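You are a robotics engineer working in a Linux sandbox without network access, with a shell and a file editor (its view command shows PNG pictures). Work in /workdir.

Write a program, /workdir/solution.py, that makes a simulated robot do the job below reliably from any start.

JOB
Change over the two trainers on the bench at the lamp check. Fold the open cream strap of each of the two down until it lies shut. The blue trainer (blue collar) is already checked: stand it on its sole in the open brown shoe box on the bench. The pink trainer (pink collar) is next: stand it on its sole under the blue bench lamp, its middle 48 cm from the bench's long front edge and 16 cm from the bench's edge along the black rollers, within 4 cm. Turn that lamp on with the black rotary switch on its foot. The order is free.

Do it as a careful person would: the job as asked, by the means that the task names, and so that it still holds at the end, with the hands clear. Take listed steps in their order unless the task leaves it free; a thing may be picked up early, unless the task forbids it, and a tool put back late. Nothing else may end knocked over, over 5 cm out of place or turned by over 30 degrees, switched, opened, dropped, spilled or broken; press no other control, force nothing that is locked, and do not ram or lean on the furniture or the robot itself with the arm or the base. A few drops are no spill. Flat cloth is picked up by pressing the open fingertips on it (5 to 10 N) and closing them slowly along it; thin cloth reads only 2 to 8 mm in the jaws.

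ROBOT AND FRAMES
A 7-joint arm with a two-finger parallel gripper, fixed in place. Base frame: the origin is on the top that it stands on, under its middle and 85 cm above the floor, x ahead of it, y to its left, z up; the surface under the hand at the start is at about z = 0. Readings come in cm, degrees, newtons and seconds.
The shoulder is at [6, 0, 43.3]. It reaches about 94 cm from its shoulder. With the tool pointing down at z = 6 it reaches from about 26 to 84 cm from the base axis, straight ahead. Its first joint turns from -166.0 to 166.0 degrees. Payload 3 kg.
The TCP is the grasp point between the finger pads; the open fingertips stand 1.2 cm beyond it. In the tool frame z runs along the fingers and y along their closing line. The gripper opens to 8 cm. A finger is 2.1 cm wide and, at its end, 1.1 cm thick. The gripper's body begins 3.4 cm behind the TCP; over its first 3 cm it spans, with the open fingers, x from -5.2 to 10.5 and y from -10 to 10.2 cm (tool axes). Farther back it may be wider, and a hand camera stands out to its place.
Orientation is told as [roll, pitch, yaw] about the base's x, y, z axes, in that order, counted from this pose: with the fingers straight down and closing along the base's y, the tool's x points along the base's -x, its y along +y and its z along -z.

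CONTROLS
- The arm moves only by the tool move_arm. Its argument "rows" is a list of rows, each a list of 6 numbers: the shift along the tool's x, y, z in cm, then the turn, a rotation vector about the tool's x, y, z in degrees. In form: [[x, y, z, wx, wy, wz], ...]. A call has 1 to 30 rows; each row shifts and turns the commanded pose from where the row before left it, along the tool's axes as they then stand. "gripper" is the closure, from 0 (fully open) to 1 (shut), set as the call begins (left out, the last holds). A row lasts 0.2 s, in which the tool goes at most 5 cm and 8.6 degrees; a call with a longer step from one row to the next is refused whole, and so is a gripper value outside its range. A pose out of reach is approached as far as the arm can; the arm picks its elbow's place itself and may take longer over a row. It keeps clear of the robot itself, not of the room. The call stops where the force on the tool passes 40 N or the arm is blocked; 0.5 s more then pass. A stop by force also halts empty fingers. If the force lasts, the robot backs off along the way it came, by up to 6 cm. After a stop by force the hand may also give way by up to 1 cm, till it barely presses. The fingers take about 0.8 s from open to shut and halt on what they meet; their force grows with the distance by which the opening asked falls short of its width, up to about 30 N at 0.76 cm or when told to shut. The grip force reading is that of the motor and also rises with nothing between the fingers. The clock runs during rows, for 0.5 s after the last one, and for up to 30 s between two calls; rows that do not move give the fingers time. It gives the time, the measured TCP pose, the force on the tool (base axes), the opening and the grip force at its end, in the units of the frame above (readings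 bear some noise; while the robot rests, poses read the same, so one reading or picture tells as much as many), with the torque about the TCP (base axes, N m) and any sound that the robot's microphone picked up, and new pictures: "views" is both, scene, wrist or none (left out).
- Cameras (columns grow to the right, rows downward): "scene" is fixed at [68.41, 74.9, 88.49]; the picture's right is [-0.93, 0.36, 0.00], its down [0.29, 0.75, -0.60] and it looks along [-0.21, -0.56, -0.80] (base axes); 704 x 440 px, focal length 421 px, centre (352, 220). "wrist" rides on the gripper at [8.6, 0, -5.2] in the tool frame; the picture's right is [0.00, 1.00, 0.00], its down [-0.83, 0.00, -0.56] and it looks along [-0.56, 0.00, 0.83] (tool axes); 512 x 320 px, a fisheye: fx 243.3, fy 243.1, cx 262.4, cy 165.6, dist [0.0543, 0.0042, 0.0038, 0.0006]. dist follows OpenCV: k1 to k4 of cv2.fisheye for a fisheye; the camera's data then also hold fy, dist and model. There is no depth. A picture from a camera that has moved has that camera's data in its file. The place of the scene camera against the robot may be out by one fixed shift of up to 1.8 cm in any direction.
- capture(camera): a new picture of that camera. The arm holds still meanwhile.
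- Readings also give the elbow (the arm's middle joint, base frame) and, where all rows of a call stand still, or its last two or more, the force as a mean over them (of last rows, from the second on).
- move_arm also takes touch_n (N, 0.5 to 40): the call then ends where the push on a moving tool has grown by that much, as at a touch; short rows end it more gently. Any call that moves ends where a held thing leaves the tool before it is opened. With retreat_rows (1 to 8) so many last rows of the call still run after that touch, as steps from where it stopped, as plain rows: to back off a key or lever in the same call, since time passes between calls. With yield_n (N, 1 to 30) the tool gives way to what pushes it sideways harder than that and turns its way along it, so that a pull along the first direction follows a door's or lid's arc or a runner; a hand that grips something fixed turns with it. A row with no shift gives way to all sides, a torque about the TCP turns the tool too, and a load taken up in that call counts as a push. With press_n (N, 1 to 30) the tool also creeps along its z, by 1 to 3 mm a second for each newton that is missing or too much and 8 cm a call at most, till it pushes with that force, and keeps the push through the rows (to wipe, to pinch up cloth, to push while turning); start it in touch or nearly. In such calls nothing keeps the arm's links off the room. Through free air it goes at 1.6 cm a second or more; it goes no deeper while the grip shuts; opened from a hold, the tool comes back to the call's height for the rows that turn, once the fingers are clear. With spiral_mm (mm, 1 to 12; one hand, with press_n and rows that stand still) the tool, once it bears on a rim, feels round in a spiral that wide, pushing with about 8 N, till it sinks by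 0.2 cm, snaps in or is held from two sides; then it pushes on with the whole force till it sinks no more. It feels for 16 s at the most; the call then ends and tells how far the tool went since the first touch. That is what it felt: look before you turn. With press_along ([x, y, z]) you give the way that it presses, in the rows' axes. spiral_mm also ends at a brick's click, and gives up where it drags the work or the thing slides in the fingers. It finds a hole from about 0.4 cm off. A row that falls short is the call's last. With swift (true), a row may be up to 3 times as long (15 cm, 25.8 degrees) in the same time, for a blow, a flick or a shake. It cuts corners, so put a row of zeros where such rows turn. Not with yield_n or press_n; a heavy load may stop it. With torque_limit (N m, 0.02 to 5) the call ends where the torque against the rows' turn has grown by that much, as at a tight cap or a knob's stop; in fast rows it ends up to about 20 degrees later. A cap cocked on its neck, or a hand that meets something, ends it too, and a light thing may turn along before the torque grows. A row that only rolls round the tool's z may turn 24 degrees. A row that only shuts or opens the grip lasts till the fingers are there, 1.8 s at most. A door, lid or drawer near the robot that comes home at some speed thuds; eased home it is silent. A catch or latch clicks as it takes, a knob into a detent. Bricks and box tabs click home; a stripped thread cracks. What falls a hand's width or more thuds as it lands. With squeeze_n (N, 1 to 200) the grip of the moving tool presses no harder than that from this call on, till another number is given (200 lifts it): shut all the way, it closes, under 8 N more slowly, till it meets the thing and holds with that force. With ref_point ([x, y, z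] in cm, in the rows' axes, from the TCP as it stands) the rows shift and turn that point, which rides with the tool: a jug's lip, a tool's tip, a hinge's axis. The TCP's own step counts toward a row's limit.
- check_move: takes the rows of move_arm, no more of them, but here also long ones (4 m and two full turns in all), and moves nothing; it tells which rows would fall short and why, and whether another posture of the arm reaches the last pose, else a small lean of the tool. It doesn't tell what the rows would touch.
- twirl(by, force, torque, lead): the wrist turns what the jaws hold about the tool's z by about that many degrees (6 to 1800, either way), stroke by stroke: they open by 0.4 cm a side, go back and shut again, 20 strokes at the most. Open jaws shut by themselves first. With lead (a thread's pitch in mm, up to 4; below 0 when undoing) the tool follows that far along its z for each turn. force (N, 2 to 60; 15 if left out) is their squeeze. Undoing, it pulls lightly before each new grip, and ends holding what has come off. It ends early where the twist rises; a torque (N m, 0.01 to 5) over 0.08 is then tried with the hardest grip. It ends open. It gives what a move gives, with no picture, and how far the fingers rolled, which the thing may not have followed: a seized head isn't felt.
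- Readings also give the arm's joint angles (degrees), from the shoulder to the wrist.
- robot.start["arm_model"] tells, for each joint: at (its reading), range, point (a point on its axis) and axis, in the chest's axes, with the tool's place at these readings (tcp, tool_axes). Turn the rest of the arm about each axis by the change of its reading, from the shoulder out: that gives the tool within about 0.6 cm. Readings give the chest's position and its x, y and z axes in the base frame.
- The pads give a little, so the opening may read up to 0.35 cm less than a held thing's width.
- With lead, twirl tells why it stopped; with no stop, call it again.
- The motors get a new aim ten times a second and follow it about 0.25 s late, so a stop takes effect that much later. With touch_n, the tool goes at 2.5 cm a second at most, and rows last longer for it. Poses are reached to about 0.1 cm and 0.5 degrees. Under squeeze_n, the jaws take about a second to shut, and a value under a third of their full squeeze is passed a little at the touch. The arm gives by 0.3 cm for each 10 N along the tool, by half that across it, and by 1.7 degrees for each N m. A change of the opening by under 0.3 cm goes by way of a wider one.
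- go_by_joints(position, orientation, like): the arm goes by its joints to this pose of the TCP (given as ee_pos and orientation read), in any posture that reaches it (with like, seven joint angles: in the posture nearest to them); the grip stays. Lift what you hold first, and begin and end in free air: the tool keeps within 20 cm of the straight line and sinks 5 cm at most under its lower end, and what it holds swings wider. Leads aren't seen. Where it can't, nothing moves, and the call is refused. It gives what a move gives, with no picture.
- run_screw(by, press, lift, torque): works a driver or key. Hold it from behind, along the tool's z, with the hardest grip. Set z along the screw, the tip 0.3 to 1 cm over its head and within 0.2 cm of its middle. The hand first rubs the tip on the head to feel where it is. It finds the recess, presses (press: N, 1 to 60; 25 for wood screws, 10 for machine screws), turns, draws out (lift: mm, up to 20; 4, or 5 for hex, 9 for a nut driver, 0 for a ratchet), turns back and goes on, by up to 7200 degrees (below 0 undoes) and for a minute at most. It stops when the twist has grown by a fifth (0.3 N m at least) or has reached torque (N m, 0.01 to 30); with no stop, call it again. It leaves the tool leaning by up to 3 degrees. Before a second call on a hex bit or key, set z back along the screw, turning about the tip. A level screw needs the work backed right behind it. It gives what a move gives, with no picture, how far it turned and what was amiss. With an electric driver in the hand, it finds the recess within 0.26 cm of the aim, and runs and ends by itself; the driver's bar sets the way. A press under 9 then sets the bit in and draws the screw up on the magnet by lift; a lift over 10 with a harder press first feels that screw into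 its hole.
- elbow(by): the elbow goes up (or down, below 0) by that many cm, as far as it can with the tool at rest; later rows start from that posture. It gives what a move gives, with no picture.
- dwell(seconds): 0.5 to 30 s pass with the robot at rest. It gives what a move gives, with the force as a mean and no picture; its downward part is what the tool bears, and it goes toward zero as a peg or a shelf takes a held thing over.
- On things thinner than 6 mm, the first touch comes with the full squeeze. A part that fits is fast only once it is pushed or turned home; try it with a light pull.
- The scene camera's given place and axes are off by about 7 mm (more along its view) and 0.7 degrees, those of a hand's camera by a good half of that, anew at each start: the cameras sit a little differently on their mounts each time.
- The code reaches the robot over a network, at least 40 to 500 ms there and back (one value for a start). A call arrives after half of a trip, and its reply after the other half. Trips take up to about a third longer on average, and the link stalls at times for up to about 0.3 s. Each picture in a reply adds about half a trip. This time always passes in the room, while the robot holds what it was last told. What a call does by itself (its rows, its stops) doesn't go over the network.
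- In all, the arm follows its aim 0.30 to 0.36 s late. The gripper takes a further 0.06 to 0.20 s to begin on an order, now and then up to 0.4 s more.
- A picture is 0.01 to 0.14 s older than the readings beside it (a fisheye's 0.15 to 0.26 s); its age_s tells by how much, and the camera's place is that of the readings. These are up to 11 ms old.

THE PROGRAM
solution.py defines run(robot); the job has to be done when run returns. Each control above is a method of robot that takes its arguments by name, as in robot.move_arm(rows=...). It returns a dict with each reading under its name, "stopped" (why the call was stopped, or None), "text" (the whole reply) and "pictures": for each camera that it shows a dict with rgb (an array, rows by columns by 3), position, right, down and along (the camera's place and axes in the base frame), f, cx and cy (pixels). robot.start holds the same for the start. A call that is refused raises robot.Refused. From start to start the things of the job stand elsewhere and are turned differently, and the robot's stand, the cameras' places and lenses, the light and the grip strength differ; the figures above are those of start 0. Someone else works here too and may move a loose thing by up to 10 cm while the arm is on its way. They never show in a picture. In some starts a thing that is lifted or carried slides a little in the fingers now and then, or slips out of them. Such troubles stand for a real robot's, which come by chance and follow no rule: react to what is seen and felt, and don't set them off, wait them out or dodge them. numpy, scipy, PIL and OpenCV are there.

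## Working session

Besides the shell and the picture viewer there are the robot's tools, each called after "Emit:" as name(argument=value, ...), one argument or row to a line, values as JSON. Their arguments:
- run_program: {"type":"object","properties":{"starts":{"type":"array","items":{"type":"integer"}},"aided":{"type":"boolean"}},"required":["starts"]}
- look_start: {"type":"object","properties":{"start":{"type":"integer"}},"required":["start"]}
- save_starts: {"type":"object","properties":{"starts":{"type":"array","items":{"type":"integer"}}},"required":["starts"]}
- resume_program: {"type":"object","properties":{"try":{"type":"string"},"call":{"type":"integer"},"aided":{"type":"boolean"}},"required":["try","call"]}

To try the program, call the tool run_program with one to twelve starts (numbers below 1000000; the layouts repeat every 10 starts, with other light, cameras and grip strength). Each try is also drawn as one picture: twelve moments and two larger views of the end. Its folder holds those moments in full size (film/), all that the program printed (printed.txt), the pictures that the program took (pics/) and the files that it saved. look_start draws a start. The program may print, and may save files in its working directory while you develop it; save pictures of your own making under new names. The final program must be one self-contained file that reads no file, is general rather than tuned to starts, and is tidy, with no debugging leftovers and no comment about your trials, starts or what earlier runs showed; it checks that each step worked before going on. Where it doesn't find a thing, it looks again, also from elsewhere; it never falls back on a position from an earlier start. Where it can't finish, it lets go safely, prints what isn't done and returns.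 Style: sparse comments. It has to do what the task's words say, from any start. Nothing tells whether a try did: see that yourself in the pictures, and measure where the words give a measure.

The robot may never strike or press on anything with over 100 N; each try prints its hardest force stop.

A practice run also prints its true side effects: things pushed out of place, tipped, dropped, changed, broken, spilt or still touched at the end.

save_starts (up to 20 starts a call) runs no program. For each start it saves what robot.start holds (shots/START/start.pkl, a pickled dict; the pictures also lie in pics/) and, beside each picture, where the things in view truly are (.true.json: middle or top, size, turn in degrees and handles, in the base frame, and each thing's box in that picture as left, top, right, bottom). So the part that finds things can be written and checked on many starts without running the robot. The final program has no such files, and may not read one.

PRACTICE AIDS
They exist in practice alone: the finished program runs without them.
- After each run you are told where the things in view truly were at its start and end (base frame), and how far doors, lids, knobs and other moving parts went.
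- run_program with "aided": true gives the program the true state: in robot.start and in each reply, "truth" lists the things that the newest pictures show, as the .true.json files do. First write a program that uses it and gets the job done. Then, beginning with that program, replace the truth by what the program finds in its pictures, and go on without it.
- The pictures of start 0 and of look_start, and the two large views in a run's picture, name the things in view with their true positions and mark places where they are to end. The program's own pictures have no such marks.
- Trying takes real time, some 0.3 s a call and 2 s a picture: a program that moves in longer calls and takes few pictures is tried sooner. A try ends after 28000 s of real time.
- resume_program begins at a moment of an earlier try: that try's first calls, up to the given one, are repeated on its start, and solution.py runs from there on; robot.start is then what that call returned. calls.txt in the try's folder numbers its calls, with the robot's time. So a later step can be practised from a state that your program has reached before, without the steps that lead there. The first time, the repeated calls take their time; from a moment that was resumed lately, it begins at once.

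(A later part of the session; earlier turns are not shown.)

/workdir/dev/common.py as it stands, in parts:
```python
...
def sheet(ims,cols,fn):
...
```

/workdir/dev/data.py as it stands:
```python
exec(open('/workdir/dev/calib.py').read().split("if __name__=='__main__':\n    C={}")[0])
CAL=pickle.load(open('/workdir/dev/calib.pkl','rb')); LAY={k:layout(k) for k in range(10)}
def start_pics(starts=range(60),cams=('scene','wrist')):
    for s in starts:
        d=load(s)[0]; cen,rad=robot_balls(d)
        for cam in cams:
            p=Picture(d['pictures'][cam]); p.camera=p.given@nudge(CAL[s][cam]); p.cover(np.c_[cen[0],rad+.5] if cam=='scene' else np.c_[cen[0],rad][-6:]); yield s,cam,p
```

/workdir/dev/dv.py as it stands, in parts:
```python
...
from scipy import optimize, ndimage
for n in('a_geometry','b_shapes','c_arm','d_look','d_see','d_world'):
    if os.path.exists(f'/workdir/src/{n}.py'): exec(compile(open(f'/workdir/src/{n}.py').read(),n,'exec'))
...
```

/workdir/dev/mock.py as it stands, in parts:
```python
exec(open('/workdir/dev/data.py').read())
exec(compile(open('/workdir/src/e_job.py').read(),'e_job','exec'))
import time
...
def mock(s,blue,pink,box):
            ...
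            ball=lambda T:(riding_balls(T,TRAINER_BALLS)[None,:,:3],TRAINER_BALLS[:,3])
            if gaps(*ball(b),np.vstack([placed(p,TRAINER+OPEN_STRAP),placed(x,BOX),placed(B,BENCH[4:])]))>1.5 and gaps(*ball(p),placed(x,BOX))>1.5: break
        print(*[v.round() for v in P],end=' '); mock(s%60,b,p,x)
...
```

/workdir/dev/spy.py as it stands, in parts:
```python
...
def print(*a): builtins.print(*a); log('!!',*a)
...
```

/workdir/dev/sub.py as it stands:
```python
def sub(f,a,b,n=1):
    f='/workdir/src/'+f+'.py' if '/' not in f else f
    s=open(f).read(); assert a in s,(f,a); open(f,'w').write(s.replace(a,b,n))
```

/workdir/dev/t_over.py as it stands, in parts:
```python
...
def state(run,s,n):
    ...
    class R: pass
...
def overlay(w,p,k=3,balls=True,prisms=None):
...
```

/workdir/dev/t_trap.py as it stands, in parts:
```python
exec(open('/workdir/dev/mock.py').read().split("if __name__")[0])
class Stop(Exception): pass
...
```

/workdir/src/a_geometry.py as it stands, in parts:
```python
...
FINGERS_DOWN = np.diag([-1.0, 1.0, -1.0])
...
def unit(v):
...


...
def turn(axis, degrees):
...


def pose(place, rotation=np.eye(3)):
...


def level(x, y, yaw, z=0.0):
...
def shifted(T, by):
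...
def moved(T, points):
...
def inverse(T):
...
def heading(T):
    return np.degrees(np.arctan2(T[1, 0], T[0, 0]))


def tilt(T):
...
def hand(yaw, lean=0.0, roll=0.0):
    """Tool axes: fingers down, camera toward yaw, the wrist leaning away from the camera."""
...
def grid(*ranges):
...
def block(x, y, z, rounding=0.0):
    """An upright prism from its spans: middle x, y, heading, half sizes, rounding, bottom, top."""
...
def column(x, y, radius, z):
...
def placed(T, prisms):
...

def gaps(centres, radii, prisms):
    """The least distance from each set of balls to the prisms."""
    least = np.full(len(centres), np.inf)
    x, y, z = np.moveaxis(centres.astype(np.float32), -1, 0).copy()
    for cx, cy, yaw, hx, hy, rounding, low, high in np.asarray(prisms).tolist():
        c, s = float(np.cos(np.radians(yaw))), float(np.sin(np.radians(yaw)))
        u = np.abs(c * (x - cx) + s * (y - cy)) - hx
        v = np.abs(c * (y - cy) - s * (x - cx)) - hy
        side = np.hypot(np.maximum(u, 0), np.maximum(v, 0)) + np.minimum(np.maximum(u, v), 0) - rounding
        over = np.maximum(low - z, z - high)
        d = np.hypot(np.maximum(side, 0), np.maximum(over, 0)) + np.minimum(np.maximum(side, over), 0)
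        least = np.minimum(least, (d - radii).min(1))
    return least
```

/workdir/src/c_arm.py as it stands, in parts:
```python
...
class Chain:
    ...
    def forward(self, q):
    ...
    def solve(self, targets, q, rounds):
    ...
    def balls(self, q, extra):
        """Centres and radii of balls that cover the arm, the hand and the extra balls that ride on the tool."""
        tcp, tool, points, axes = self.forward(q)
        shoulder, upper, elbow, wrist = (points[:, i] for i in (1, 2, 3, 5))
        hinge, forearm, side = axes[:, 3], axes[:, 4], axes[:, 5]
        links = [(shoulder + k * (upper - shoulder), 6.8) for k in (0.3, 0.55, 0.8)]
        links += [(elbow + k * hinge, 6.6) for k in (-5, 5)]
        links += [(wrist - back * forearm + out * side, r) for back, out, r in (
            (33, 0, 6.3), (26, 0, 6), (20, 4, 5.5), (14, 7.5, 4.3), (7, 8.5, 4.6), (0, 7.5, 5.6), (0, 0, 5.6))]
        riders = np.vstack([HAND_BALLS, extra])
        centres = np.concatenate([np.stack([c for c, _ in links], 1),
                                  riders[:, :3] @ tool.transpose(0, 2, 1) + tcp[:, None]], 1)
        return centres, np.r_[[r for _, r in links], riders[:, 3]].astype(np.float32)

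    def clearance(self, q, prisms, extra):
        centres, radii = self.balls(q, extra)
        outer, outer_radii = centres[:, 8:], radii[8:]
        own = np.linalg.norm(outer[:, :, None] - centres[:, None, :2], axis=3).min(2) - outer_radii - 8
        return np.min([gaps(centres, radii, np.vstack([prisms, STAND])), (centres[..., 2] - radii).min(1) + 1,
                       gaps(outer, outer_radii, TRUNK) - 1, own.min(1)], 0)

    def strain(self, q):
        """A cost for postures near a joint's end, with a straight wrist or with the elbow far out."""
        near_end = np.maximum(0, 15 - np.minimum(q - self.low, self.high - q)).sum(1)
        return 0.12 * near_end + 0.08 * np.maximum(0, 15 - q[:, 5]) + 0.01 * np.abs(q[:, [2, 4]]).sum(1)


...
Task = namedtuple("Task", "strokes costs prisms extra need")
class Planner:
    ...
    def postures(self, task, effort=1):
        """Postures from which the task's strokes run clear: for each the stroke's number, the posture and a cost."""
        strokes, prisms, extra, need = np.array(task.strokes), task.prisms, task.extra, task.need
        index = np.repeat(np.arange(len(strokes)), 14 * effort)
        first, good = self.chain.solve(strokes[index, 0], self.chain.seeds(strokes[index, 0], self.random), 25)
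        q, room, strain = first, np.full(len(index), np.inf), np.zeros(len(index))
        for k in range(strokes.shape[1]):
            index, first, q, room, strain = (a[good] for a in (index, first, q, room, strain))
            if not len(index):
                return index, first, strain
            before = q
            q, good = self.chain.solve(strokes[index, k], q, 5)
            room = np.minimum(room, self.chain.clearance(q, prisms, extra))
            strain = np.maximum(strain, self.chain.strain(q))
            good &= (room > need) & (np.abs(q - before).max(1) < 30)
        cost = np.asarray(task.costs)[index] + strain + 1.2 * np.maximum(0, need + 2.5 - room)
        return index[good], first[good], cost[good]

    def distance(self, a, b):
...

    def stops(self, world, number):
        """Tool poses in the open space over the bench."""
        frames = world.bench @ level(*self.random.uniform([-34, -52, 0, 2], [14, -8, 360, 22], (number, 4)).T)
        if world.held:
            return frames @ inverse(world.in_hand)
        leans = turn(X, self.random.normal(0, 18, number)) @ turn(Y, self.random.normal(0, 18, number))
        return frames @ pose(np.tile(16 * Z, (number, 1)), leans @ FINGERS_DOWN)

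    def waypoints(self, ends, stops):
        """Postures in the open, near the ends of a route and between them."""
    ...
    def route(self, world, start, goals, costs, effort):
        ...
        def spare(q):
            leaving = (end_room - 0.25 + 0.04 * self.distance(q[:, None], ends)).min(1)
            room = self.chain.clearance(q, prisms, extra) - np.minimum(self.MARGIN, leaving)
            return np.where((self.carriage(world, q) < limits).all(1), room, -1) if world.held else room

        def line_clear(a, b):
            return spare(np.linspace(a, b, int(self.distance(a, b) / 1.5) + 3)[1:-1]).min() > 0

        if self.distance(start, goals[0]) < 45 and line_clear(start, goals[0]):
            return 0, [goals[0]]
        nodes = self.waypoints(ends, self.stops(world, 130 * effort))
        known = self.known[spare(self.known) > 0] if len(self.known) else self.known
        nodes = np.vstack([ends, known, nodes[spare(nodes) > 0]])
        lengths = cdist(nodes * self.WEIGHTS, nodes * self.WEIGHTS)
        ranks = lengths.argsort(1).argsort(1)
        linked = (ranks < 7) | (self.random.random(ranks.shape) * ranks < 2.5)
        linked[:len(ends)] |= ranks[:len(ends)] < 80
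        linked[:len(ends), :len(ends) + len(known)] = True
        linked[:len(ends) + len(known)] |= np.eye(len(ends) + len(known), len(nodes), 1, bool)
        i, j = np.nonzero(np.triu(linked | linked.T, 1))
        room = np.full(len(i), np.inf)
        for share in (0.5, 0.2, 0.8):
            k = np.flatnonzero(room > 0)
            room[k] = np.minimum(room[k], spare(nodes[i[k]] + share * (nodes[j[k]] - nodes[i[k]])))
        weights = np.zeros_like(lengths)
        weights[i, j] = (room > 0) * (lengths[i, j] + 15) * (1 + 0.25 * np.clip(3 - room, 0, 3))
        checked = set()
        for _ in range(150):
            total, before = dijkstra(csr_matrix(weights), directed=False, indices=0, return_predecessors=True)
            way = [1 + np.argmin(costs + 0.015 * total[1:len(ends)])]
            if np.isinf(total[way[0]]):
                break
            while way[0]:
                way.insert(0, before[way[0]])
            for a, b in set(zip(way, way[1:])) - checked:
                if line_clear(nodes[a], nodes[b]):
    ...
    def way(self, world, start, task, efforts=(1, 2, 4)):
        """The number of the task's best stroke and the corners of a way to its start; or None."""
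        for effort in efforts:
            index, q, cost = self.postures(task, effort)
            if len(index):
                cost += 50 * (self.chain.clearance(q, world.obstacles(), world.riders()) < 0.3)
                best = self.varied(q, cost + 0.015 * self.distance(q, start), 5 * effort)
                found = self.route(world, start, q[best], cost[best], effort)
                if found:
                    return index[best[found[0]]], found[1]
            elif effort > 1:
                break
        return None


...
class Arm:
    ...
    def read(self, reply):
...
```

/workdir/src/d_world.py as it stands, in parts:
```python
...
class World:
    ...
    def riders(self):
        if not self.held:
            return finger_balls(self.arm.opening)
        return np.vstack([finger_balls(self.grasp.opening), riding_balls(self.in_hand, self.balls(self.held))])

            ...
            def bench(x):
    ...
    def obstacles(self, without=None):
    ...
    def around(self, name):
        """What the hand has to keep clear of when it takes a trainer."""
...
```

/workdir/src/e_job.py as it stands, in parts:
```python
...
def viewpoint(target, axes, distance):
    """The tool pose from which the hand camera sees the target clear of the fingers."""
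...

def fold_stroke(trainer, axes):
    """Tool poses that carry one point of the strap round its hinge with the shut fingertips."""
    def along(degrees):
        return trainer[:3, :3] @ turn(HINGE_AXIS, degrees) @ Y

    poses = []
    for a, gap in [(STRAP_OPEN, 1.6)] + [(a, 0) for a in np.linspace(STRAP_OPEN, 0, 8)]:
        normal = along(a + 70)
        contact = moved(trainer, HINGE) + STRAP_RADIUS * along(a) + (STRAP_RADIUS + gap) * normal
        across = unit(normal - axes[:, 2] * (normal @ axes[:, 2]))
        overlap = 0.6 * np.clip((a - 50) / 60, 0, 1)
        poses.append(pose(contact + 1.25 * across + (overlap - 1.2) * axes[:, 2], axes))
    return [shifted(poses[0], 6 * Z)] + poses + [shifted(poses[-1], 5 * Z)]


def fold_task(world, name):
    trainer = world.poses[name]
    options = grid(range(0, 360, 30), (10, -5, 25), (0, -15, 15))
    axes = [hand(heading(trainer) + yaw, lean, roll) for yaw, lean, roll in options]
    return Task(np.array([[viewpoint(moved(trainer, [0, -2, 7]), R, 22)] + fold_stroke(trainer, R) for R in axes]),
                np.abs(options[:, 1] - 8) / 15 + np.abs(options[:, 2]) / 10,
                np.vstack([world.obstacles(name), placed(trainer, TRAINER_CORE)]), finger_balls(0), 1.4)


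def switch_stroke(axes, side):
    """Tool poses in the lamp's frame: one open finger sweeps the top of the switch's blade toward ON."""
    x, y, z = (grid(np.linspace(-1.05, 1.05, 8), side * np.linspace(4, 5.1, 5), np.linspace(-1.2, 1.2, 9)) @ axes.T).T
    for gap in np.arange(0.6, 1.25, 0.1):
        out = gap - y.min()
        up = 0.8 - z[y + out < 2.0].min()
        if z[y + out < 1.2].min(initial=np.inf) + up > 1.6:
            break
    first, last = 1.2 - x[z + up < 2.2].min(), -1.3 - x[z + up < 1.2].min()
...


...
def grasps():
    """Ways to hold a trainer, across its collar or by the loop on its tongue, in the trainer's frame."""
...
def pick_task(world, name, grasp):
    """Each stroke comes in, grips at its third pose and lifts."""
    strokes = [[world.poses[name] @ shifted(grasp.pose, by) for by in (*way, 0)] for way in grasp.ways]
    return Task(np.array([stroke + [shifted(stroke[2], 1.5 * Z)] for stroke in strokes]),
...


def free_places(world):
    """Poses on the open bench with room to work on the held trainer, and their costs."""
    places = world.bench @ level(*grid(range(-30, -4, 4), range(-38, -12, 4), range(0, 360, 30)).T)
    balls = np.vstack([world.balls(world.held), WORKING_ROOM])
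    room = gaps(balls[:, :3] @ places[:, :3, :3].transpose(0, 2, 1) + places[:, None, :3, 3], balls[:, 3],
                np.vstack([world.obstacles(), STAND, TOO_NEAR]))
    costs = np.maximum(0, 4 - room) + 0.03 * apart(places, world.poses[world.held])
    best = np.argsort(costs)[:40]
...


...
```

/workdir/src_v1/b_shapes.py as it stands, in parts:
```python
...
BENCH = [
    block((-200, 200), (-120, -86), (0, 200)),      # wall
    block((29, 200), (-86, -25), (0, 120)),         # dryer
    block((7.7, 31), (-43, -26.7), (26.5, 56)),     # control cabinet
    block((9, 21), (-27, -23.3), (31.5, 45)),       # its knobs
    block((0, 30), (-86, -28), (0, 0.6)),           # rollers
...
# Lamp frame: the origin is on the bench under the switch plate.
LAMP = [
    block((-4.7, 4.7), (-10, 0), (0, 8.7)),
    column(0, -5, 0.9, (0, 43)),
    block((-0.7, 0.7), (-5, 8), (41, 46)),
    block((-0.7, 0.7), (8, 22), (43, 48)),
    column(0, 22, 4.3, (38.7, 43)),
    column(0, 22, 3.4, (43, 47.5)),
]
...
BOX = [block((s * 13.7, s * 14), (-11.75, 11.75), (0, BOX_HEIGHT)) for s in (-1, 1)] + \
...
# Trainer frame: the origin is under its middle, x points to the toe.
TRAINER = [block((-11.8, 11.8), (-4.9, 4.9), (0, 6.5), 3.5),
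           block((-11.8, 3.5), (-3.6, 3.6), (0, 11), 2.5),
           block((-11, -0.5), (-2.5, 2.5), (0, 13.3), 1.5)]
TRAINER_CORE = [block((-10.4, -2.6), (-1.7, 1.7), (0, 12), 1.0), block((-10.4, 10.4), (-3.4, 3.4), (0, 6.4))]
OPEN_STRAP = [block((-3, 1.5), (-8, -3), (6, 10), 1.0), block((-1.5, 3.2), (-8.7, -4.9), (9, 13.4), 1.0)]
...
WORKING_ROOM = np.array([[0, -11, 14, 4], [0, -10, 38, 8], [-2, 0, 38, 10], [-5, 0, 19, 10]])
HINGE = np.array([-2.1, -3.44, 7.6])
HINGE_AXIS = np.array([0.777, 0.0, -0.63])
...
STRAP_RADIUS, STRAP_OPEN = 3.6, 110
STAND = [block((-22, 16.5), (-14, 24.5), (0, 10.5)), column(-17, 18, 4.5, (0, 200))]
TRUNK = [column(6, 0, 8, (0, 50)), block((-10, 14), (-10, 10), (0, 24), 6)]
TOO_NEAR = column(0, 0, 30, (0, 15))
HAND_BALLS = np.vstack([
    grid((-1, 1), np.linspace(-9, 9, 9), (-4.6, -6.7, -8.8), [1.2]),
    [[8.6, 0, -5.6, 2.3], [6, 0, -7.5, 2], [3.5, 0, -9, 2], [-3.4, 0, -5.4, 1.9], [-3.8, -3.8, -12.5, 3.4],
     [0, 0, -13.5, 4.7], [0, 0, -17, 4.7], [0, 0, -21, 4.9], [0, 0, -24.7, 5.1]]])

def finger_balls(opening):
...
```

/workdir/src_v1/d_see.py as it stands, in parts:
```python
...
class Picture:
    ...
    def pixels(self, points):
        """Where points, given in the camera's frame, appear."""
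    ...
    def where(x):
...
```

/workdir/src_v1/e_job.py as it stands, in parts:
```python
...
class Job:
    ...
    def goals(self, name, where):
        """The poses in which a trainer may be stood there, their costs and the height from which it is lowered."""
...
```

View /workdir/viz/a.png

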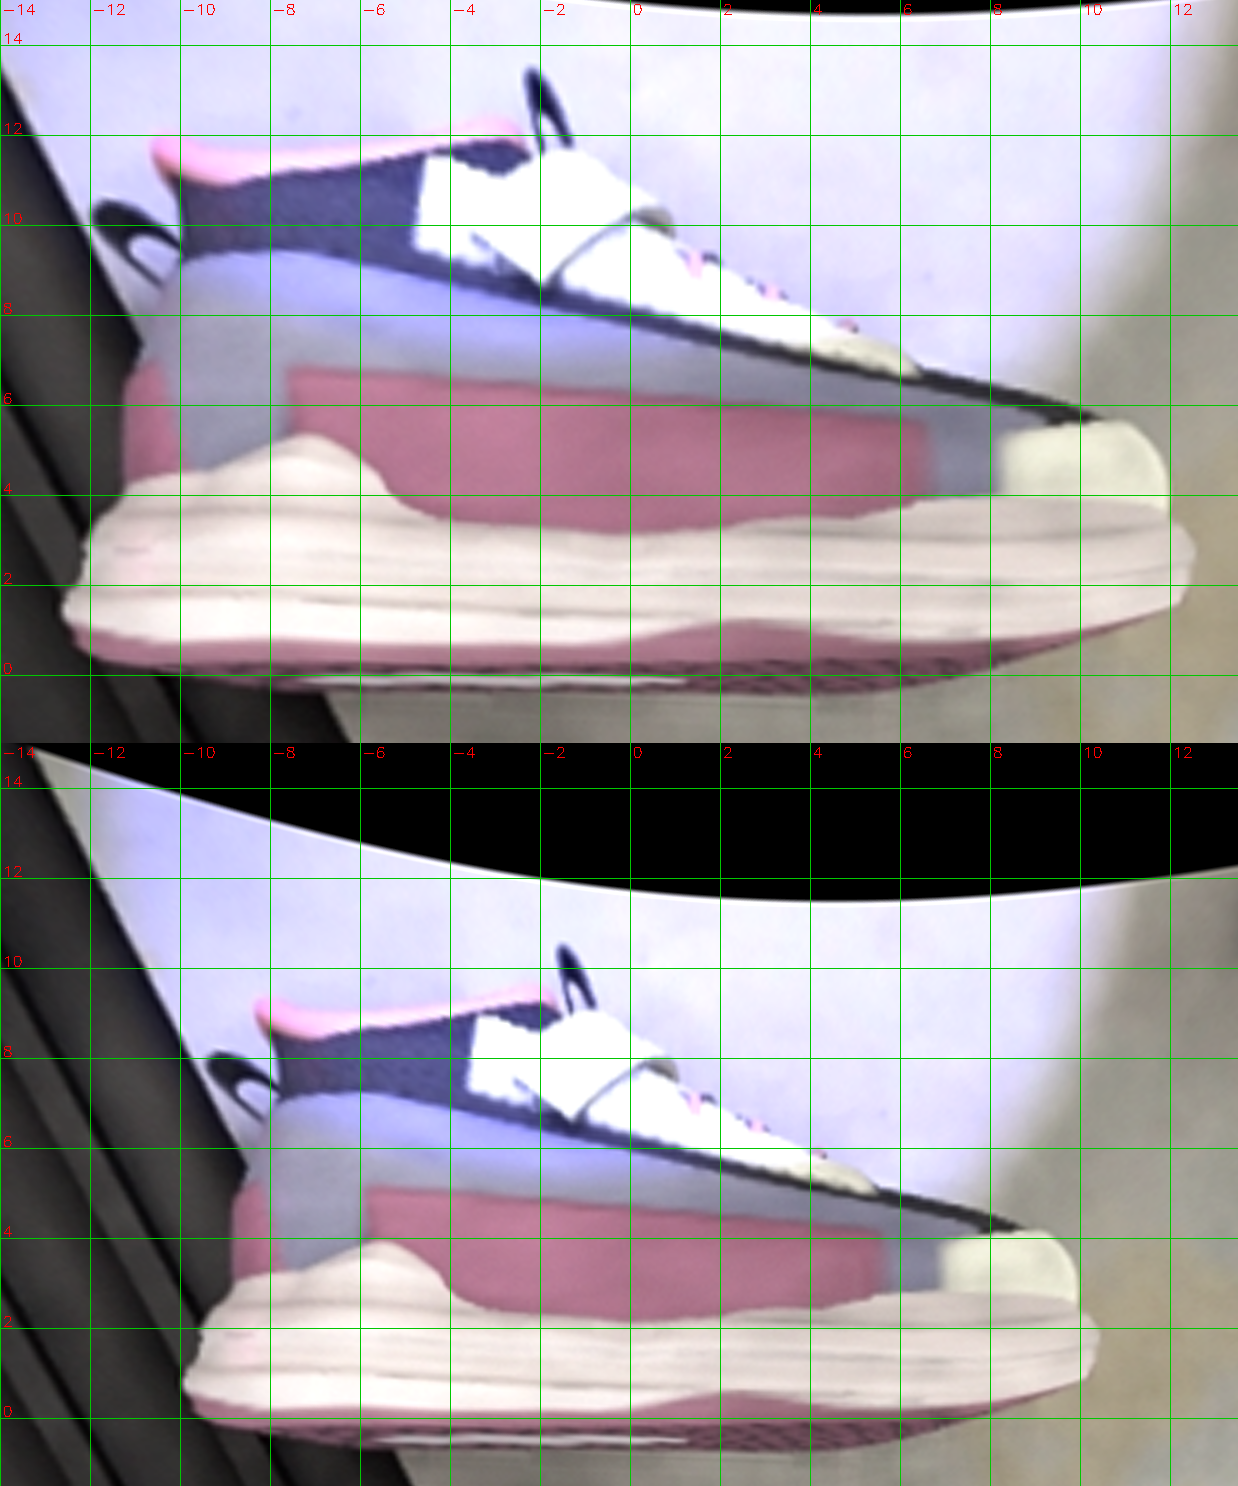

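```bash
cd /workdir; python - <<'E'
exec(open('dev/sub.py').read())
def between(f,a,b,new):
    f='/workdir/src/'+f+'.py'; s=open(f).read(); i=s.index(a); j=s.index(b,i) if b else len(s); open(f,'w').write(s[:i]+new+s[j:])
open('dev/sub.py','a').write('''def between(f,a,b,new):
    f='/workdir/src/'+f+'.py'; s=open(f).read(); i=s.index(a); j=s.index(b,i) if b else len(s); open(f,'w').write(s[:i]+new+s[j:])
''')
between('a_geometry','def gaps(',None,'''def gaps(centres, radii, prisms):
    """The least distance from each set of balls to each prism."""
    least = []
    x, y, z = np.moveaxis(centres.astype(np.float32), -1, 0).copy()
    for cx, cy, yaw, hx, hy, rounding, low, high in np.asarray(prisms).tolist():
        c, s = float(np.cos(np.radians(yaw))), float(np.sin(np.radians(yaw)))
        u = np.abs(c * (x - cx) + s * (y - cy)) - hx
        v = np.abs(c * (y - cy) - s * (x - cx)) - hy
        side = np.sqrt(np.maximum(u, 0) ** 2 + np.maximum(v, 0) ** 2) + np.minimum(np.maximum(u, v), 0) - rounding
        over = np.maximum(low - z, z - high)
        d = np.sqrt(np.maximum(side, 0) ** 2 + np.maximum(over, 0) ** 2) + np.minimum(np.maximum(side, over), 0)
        least.append((d - radii).min(-1))
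    return np.stack(least, -1)


def room_for(balls, poses, prisms):
    """The least distance from the prisms of balls that ride on each pose."""
    centres = balls[:, :3] @ np.swapaxes(poses[..., :3, :3], -1, -2) + poses[..., None, :3, 3]
    return gaps(centres, balls[:, 3], prisms).min(-1)


''')
between('b_shapes','LAMP = [','KNOB','''LAMP = [
    block((-4.7, 4.7), (-10, 0), (0, 8.7)),
    column(0, -6.3, 1.1, (0, 47)),
    block((-1.1, 1.1), (-6, 22), (45, 47.3)),
    column(0, 21.7, 4.4, (39.8, 48)),
]
''')
between('b_shapes','TRAINER = [','TRAINER_CORE','''TRAINER = [block((-11.8, 11.8), (-4.9, 4.9), (0, 6), 3.5),
           block((-11.5, 5), (-3.9, 3.9), (0, 8.5), 2.5),
           block((-11.8, 1), (-3.4, 3.4), (0, 11.2), 2.2),
           block((-3.8, -1), (-1.5, 1.5), (0, 13.3), 1.0)]
''')
sub('b_shapes','[0, 0, -13.5, 4.7], [0, 0, -17, 4.7], [0, 0, -21, 4.9], [0, 0, -24.7, 5.1]]])','''[0, 0, -13.5, 4.7], [0, 0, -17, 4.7], [0, 0, -21, 4.9], [0, 0, -24.7, 4.7]]])
# Along the forearm from the wrist, along the wrist's axis, radius.
FOREARM_BALLS = np.array([[-33, 0, 6.3], [-27, 0, 6], [-21.5, 0, 6], [-16, 0, 5.9], [-10, 0.5, 5.7], [-19, 4.5, 5.2],
                          [-14, 7, 4.5], [-7, 8.3, 4.8], [0, 7.5, 5.6], [0, 2.5, 5.6]])
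# From the wrist toward the last joint, along the tool, along the wrist's axis, radius.
WRIST_BALLS = np.array([[0, -3, -3.6, 2.5], [-2.8, -1, -3.6, 2.5], [-2, 2.3, -3.6, 2.5], [2, 2, -3, 2.8], [3.7, -4, -2.8, 2.8],
                        [3.7, -4, 1.5, 2.8], [7.3, -6.2, -1.7, 2.5], [7.3, -6.2, 1.7, 2.5], [10.4, -6.2, -1.6, 2.5],
                        [10.4, -6.2, 1.6, 2.5]])''')
between('c_arm','        hinge, forearm, side =','    def strain','''        hinge, forearm, side = axes[:, 3], axes[:, 4], axes[:, 5]
        last = points[:, 6] - wrist
        outward = unit(last - tool[..., 2] * (last * tool[..., 2]).sum(1, keepdims=True))
        riders = np.vstack([HAND_BALLS, extra])
        centres = [shoulder[:, None] + np.array([[0.3], [0.55], [0.8]]) * (upper - shoulder)[:, None],
                   elbow[:, None] + np.array([[-5], [5]]) * hinge[:, None],
                   wrist[:, None] + FOREARM_BALLS[:, :2] @ np.stack([forearm, side], 1),
                   wrist[:, None] + WRIST_BALLS[:, :3] @ np.stack([outward, tool[..., 2], side], 1),
                   tcp[:, None] + riders[:, :3] @ tool.transpose(0, 2, 1)]
        radii = np.r_[[6.8] * 5, FOREARM_BALLS[:, 2], WRIST_BALLS[:, 3], riders[:, 3]]
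        return np.hstack(centres), radii.astype(np.float32)

    def clearance(self, q, prisms, extra):
        """For each posture: the room from each prism, from the bench top and from the robot itself."""
        centres, radii = self.balls(q, extra)
        outer, outer_radii = centres[:, 11:], radii[11:]
        own = np.linalg.norm(outer[:, :, None] - centres[:, None, :2], axis=3).min(2) - outer_radii - 8
        return np.column_stack([gaps(centres, radii, np.vstack([prisms, STAND])), (centres[..., 2] - radii).min(1) + 1,
                                gaps(outer, outer_radii, TRUNK) - 1, own.min(1)])

''')
sub('c_arm','self.chain.clearance(q, prisms, extra))\n            strain','self.chain.clearance(q, prisms, extra).min(1))\n            strain')
between('c_arm','    def stops(','        if self.distance(start, goals[0])','''    def waypoints(self, world, ends, n):
        """Postures near the ends of a route, between them and in the open space over the bench."""
        chain, random = self.chain, self.random
        own = ends[np.where(random.random(n) < 0.4, 0, random.integers(1, len(ends), n))]
        between = ends[0] + random.random((n, 1)) * (ends[random.integers(1, len(ends), n)] - ends[0])
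        seeds = np.vstack([own, between, between])
        shaken = seeds + random.normal(0, 1, seeds.shape) * random.uniform(3, 22, (3 * n, 1))
        tcp, tool = chain.forward(seeds)[:2]
        near = pose(tcp + random.normal([0, 0, 0.6], 1, tcp.shape) * random.uniform(2, 12, (3 * n, 1)),
                    turn(Z, random.normal(0, 15, 3 * n)) @ tool)
        far = world.bench @ level(*random.uniform([-34, -52, 0, 2], [14, -8, 360, 22], (n, 4)).T)
        if world.held:
            T = near @ world.in_hand
            heights = np.where(random.random(3 * n) < 0.5, np.maximum(T[:, 2, 3], 2), random.uniform(2, 6, 3 * n))
            near, far = (P @ inverse(world.in_hand) for P in (level(*T[:, :2, 3].T, heading(T), heights) @ world.attitude(), far))
        else:
            far = far @ pose(np.tile(16 * Z, (n, 1)), turn(X, random.normal(0, 18, n)) @ turn(Y, random.normal(0, 18, n)) @ FINGERS_DOWN)
        solved, found = chain.solve(np.vstack([near, far]), np.vstack([seeds, chain.seeds(far, random)]), 20)
        return np.vstack([solved[found], np.clip(shaken[:2 * n], chain.low, chain.high)])

    def carriage(self, world, q):
        """How near the front edge, how high and how tilted the hand's load is."""
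        T = inverse(world.bench) @ pose(*self.chain.forward(q)[:2]) @ (world.in_hand if world.held else np.eye(4))
        return np.column_stack([T[:, 1:3, 3], tilt(T)])

    def route(self, world, start, goals, costs, effort):
        """The goal that is best to go to, and the corners of a clear way there in joint space; or None."""
        ends, prisms, extra = np.vstack([start, goals]), world.obstacles(), world.riders()
        end_room = self.chain.clearance(ends, prisms, extra)
        limits = np.vstack([self.carriage(world, ends), [-14, 0, 0] if world.held else [0, 35, 180]]).max(0)
        limits += [3, 4 * effort, 8 + 4 * effort]

        def spare(q):
            leaving = (end_room - 0.25 + 0.04 * self.distance(q[:, None], ends)[..., None]).min(1)
            room = (self.chain.clearance(q, prisms, extra) - np.minimum(self.MARGIN, leaving)).min(1)
            return np.where((self.carriage(world, q) < limits).all(1), room, -1)

        def line_clear(a, b):
            return spare(np.linspace(a, b, int(self.distance(a, b) / 1.5) + 3)[1:-1]).min() > 0

''')
sub('c_arm','self.waypoints(ends, self.stops(world, 130 * effort))','self.waypoints(world, ends, 110 * effort)')
sub('c_arm','''        checked = set()
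''','''        if world.held:
            weights[i, j] *= 1 + self.carriage(world, (nodes[i] + nodes[j]) / 2)[:, 1] / 8
        checked = set()
''')
sub('c_arm','world.obstacles(), world.riders()) < 0.3)','world.obstacles(), world.riders()).min(1) < 0.3)')
sub('a_geometry','np.arctan2(T[1, 0], T[0, 0])','np.arctan2(T[..., 1, 0], T[..., 0, 0])')
sub('c_arm','level(*T[:, :2, 3].T, heading(T), heights) @ world.attitude()','level(*T[:, :2, 3].T, heading(T), heights)')
sub('d_world','''            return finger_balls(self.arm.opening)
        return np''','''            return np.vstack([finger_balls(self.arm.opening), finger_balls(8)])
        return np''')
between('e_job','    balls = np.vstack([world.balls(world.held), WORKING_ROOM])','    costs = np.maximum','''    room = room_for(np.vstack([world.balls(world.held), WORKING_ROOM]), places, np.vstack([world.obstacles(), STAND, TOO_NEAR]))
''')
between('e_job','def fold_task','def switch_stroke','''def fold_task(world, name):
    options = grid(range(0, 360, 30), (10, -5, 25), (0, -15, 15))
    strokes = np.array([[viewpoint([0, -2, 7], hand(*option), 22)] + fold_stroke(hand(*option)) for option in options])
    shanks = np.vstack([HAND_BALLS, finger_balls(0)[[1, 2, 4, 5]]])
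    clear = room_for(shanks, strokes[:, 2], OPEN_STRAP) > 0.7
    costs = np.abs(options[:, 1] - 8) / 15 + np.abs(options[:, 2]) / 10
    prisms = np.vstack([world.obstacles(name), placed(world.poses[name], TRAINER_CORE)])
    return Task(world.poses[name] @ strokes[clear], costs[clear], prisms, finger_balls(0), 1.4)


''')
between('e_job','def fold_stroke','        across =','''def fold_stroke(axes):
    """Tool poses in the trainer's frame: the shut fingertips carry one point of the strap round its hinge."""
    poses = []
    for a, gap in [(STRAP_OPEN, 1.6)] + [(a, 0) for a in np.linspace(STRAP_OPEN, 0, 8)]:
        middle, normal = turn(HINGE_AXIS, [a, a + 70]) @ Y
        contact = HINGE + STRAP_RADIUS * middle + (STRAP_RADIUS + gap) * normal
''')
between('e_job','    strokes = [[world.poses[name] @ shifted(grasp.pose','def free_places','''    strokes = np.array([[world.poses[name] @ shifted(grasp.pose, by) for by in (*way, 0, 0)] for way in grasp.ways])
    strokes[:, 3, 2, 3] += 1.5
    fingers = finger_balls(grasp.opening)
    room = room_for(np.vstack([HAND_BALLS, fingers, finger_balls(0)]), strokes[:, 0], placed(world.poses[name], TRAINER))
    return Task(strokes[room > 0.8], grasp.cost + 0.15 * np.flatnonzero(room > 0.8), world.around(name), fingers, 0.6)


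''')
sub('dev/mock.py',"placed(B,BENCH[4:])]))>1.5 and gaps(*ball(p),placed(x,BOX))>1.5","placed(B,BENCH[4:])])).min()>1.5 and gaps(*ball(p),placed(x,BOX)).min()>1.5")
E
cat > /tmp/t.py <<'E'
exec(open('/workdir/dev/mock.py').read().split("if __name__")[0])
for g in grasps():
    st=np.array([[shifted(g.pose,by) for by in (*way,0)] for way in g.ways])
    r0=room_for(np.vstack([HAND_BALLS,finger_balls(g.opening),finger_balls(0)]),st[:,0],TRAINER)
    print(g.pose[:3,3],g.pose[:3,2],g.pose[:3,0].round(1),r0.round(1),'hand %.1f strap %.1f'%(room_for(HAND_BALLS,g.pose,TRAINER),room_for(np.vstack([HAND_BALLS,finger_balls(g.opening)]),g.pose,OPEN_STRAP)))
options = grid(range(0, 360, 30), (10, -5, 25), (0, -15, 15))
strokes = np.array([fold_stroke(hand(*option)) for option in options])
r=room_for(np.vstack([HAND_BALLS, finger_balls(0)[[1, 2, 4, 5]]]),strokes[:,1],OPEN_STRAP); print(r.reshape(12,9).round(1))
exec(open('/workdir/dev/t_over.py').read().split("if __name__")[0])
for run,s,n in(('019_start20',20,105),('019_start20',20,108)):
    w,e,p=state(run,s,n); print(w.arm.chain.clearance(w.arm.q[None],placed(w.poses['lamp'],LAMP),finger_balls(5))[0,:4])
w,e,p=state('019_start21',21,75); print(w.arm.chain.clearance(np.array([[5.9,37,9.7,134.4,-119,29.1,58.7]]),placed(w.poses['lamp'],LAMP),finger_balls(5))[0,:4])
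ims=[]
for run,s,n in(('019_start21',21,79),('019_start21',21,61),('019_start20',20,105)):
    w,e,p=state(run,s,n); im=overlay(w,p); c=p.pixels(moved(inverse(p.camera)@w.arm.pose,[0,0,-25]))*3
    x,y=int(np.clip(c[0]-300,0,2112-600)),int(np.clip(c[1]-350,0,1320-700)); ims.append(im[y:y+700,x:x+600])
sheet(ims,3,'/workdir/viz/a.png')
E
python /tmp/t.py
```

```text
[-6.8  0.   8.7] [ 0.  0. -1.] [ 1. -0.  0.] [2.7 2.8 0.7 0.8 0.8 2. ] hand 0.7 strap 2.7
[-6.   0.   9.1] [ 0.16 -0.   -0.99] [ 1.  -0.   0.2] [2.4 3.2 1.1 1.2 1.2 1.9] hand 0.8 strap 2.0
[-5.2  0.   9.6] [ 0.31 -0.   -0.95] [ 1.  -0.   0.3] [2.4 3.7 1.6 0.8 0.8 2.2] hand 0.6 strap 1.1
[-7.3  0.   9.2] [-0.17  0.   -0.98] [ 1.  -0.  -0.2] [3.4 3.3 1.2 1.3 1.3 2.7] hand 0.0 strap 2.3
[-1.9  0.  12.9] [ 0.  0. -1.] [ 1. -0.  0.] [3.4 1.4 4.4 2.4 1.5] hand 3.0 strap 1.1
[-1.9   0.   12.97] [ 0.26 -0.   -0.97] [ 1.  -0.   0.3] [3.5 1.5 4.3 2.9 1. ] hand 2.7 strap 1.2
[-1.9   0.   12.97] [-0.26  0.   -0.97] [ 1.  -0.  -0.3] [3.5 1.5 4.3 1.7 2.2] hand 2.9 strap 0.9
[-1.9   0.   13.05] [ 0.5  -0.   -0.87] [ 0.9 -0.   0.5] [3.6 1.6 3.9 3.5 0.5] hand 2.3 strap 1.2
[-1.9   0.   13.05] [-0.5   0.   -0.87] [ 0.9 -0.  -0.5] [3.6 1.6 4.1 0.7 2.9] hand 2.7 strap 0.8
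[-1.9   0.   13.12] [ 0.71 -0.   -0.71] [ 0.7 -0.   0.7] [ 3.7  1.7  3.5  4.  -0.2] hand 1.4 strap 1.2
[-1.9  0.  12.9] [ 0.  0. -1.] [-1.  0.  0.] [3.4 1.4 4.4 1.5 2.4] hand 3.0 strap 1.1
[-1.9   0.   12.97] [-0.26  0.   -0.97] [-1.   0.   0.3] [3.5 1.5 4.3 2.2 1.7] hand 2.9 strap 0.9
[-1.9   0.   12.97] [ 0.26 -0.   -0.97] [-1.   0.  -0.3] [3.5 1.5 4.3 1.  2.9] hand 2.7 strap 1.2
[-1.9   0.   13.05] [-0.5   0.   -0.87] [-0.9  0.   0.5] [3.6 1.6 4.1 2.9 0.7] hand 2.7 strap 0.8
[-1.9   0.   13.12] [-0.71  0.   -0.71] [-0.7  0.   0.7] [ 3.7  1.7  3.9  3.6 -0. ] hand 2.7 strap 0.7
[-1.9  0.  12.9] [ 0.  0. -1.] [0. 1. 0.] [3.4 1.4 4.4 1.9 1.9] hand 3.0 strap 3.1
[-1.9   0.   12.97] [ 0.    0.26 -0.97] [0.  1.  0.3] [3.5 1.5 4.3 2.5 1.4] hand 2.7 strap 2.1
[-1.9   0.   12.97] [-0.   -0.26 -0.97] [ 0.   1.  -0.3] [3.5 1.5 4.3 1.4 2.5] hand 2.7 strap 3.1
[-1.9   0.   13.05] [ 0.    0.5  -0.87] [0.  0.9 0.5] [3.6 1.6 4.  3.1 0.7] hand 2.4 strap 0.8
[-1.9   0.   13.05] [-0.   -0.5  -0.87] [ 0.   0.9 -0.5] [3.6 1.6 4.  0.7 3.1] hand 2.4 strap 3.1
[-1.9   0.   13.12] [ 0.    0.71 -0.71] [0.  0.7 0.7] [ 3.7  1.7  3.6  3.7 -0. ] hand 2.2 strap -0.7
[-1.9  0.  12.9] [ 0.  0. -1.] [-0. -1.  0.] [3.4 1.4 4.4 1.9 1.9] hand 3.0 strap 2.8
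[-1.9   0.   12.97] [-0.   -0.26 -0.97] [-0.  -1.   0.3] [3.5 1.5 4.3 2.5 1.4] hand 2.7 strap 3.1
[-1.9   0.   12.97] [ 0.    0.26 -0.97] [-0.  -1.  -0.3] [3.5 1.5 4.3 1.4 2.5] hand 2.7 strap 0.8
[-1.9   0.   13.05] [-0.   -0.5  -0.87] [-0.  -0.9  0.5] [3.6 1.6 4.  3.1 0.7] hand 2.4 strap 3.1
[-1.9   0.   13.05] [ 0.    0.5  -0.87] [-0.  -0.9 -0.5] [3.6 1.6 4.  0.7 3.1] hand 2.4 strap -0.4
[-1.9   0.   13.12] [-0.   -0.71 -0.71] [-0.  -0.7  0.7] [ 3.7  1.7  3.6  3.7 -0. ] hand 2.2 strap 3.2
[[-0.2  0.7 -1.  -0.2  0.7 -1.   0.   0.9 -0.7]
 [ 0.5  1.1 -0.1 -0.1  0.7 -0.8  1.1  1.6  0.6]
 [ 1.3  1.6  1.1  0.5  0.9  0.5  1.7  2.   1.5]
 [ 1.7  1.5  1.7  1.   0.7  1.   2.1  2.   2. ]
 [ 1.   0.3  1.6  0.4 -0.   0.9  1.4  0.8  2. ]
 [ 0.3 -0.4  1.1 -0.1 -0.8  0.7  0.5 -0.4  1.2]
 [-0.2 -1.   0.7 -0.2 -1.   0.7 -0.2 -1.   0.5]
 [-0.2 -0.9  0.5  0.3 -0.3  1.  -0.7 -1.1  0.1]
 [ 0.2  0.2  0.1  1.   0.9  0.9 -0.6 -0.7 -0.5]
 [ 0.5  0.2  0.2  1.1  0.9  0.9 -0.5 -0.7 -0.8]
 [ 0.2  0.6 -0.3  0.9  1.3  0.2 -0.5 -0.2 -1. ]
 [-0.2  0.5 -1.   0.2  1.  -0.6 -0.7  0.1 -1.1]]
[23.36 26.14  5.34  0.02]
[20.88 25.4   5.69  0.22]
[ 2.99  5.52 -0.34  4.34]
```

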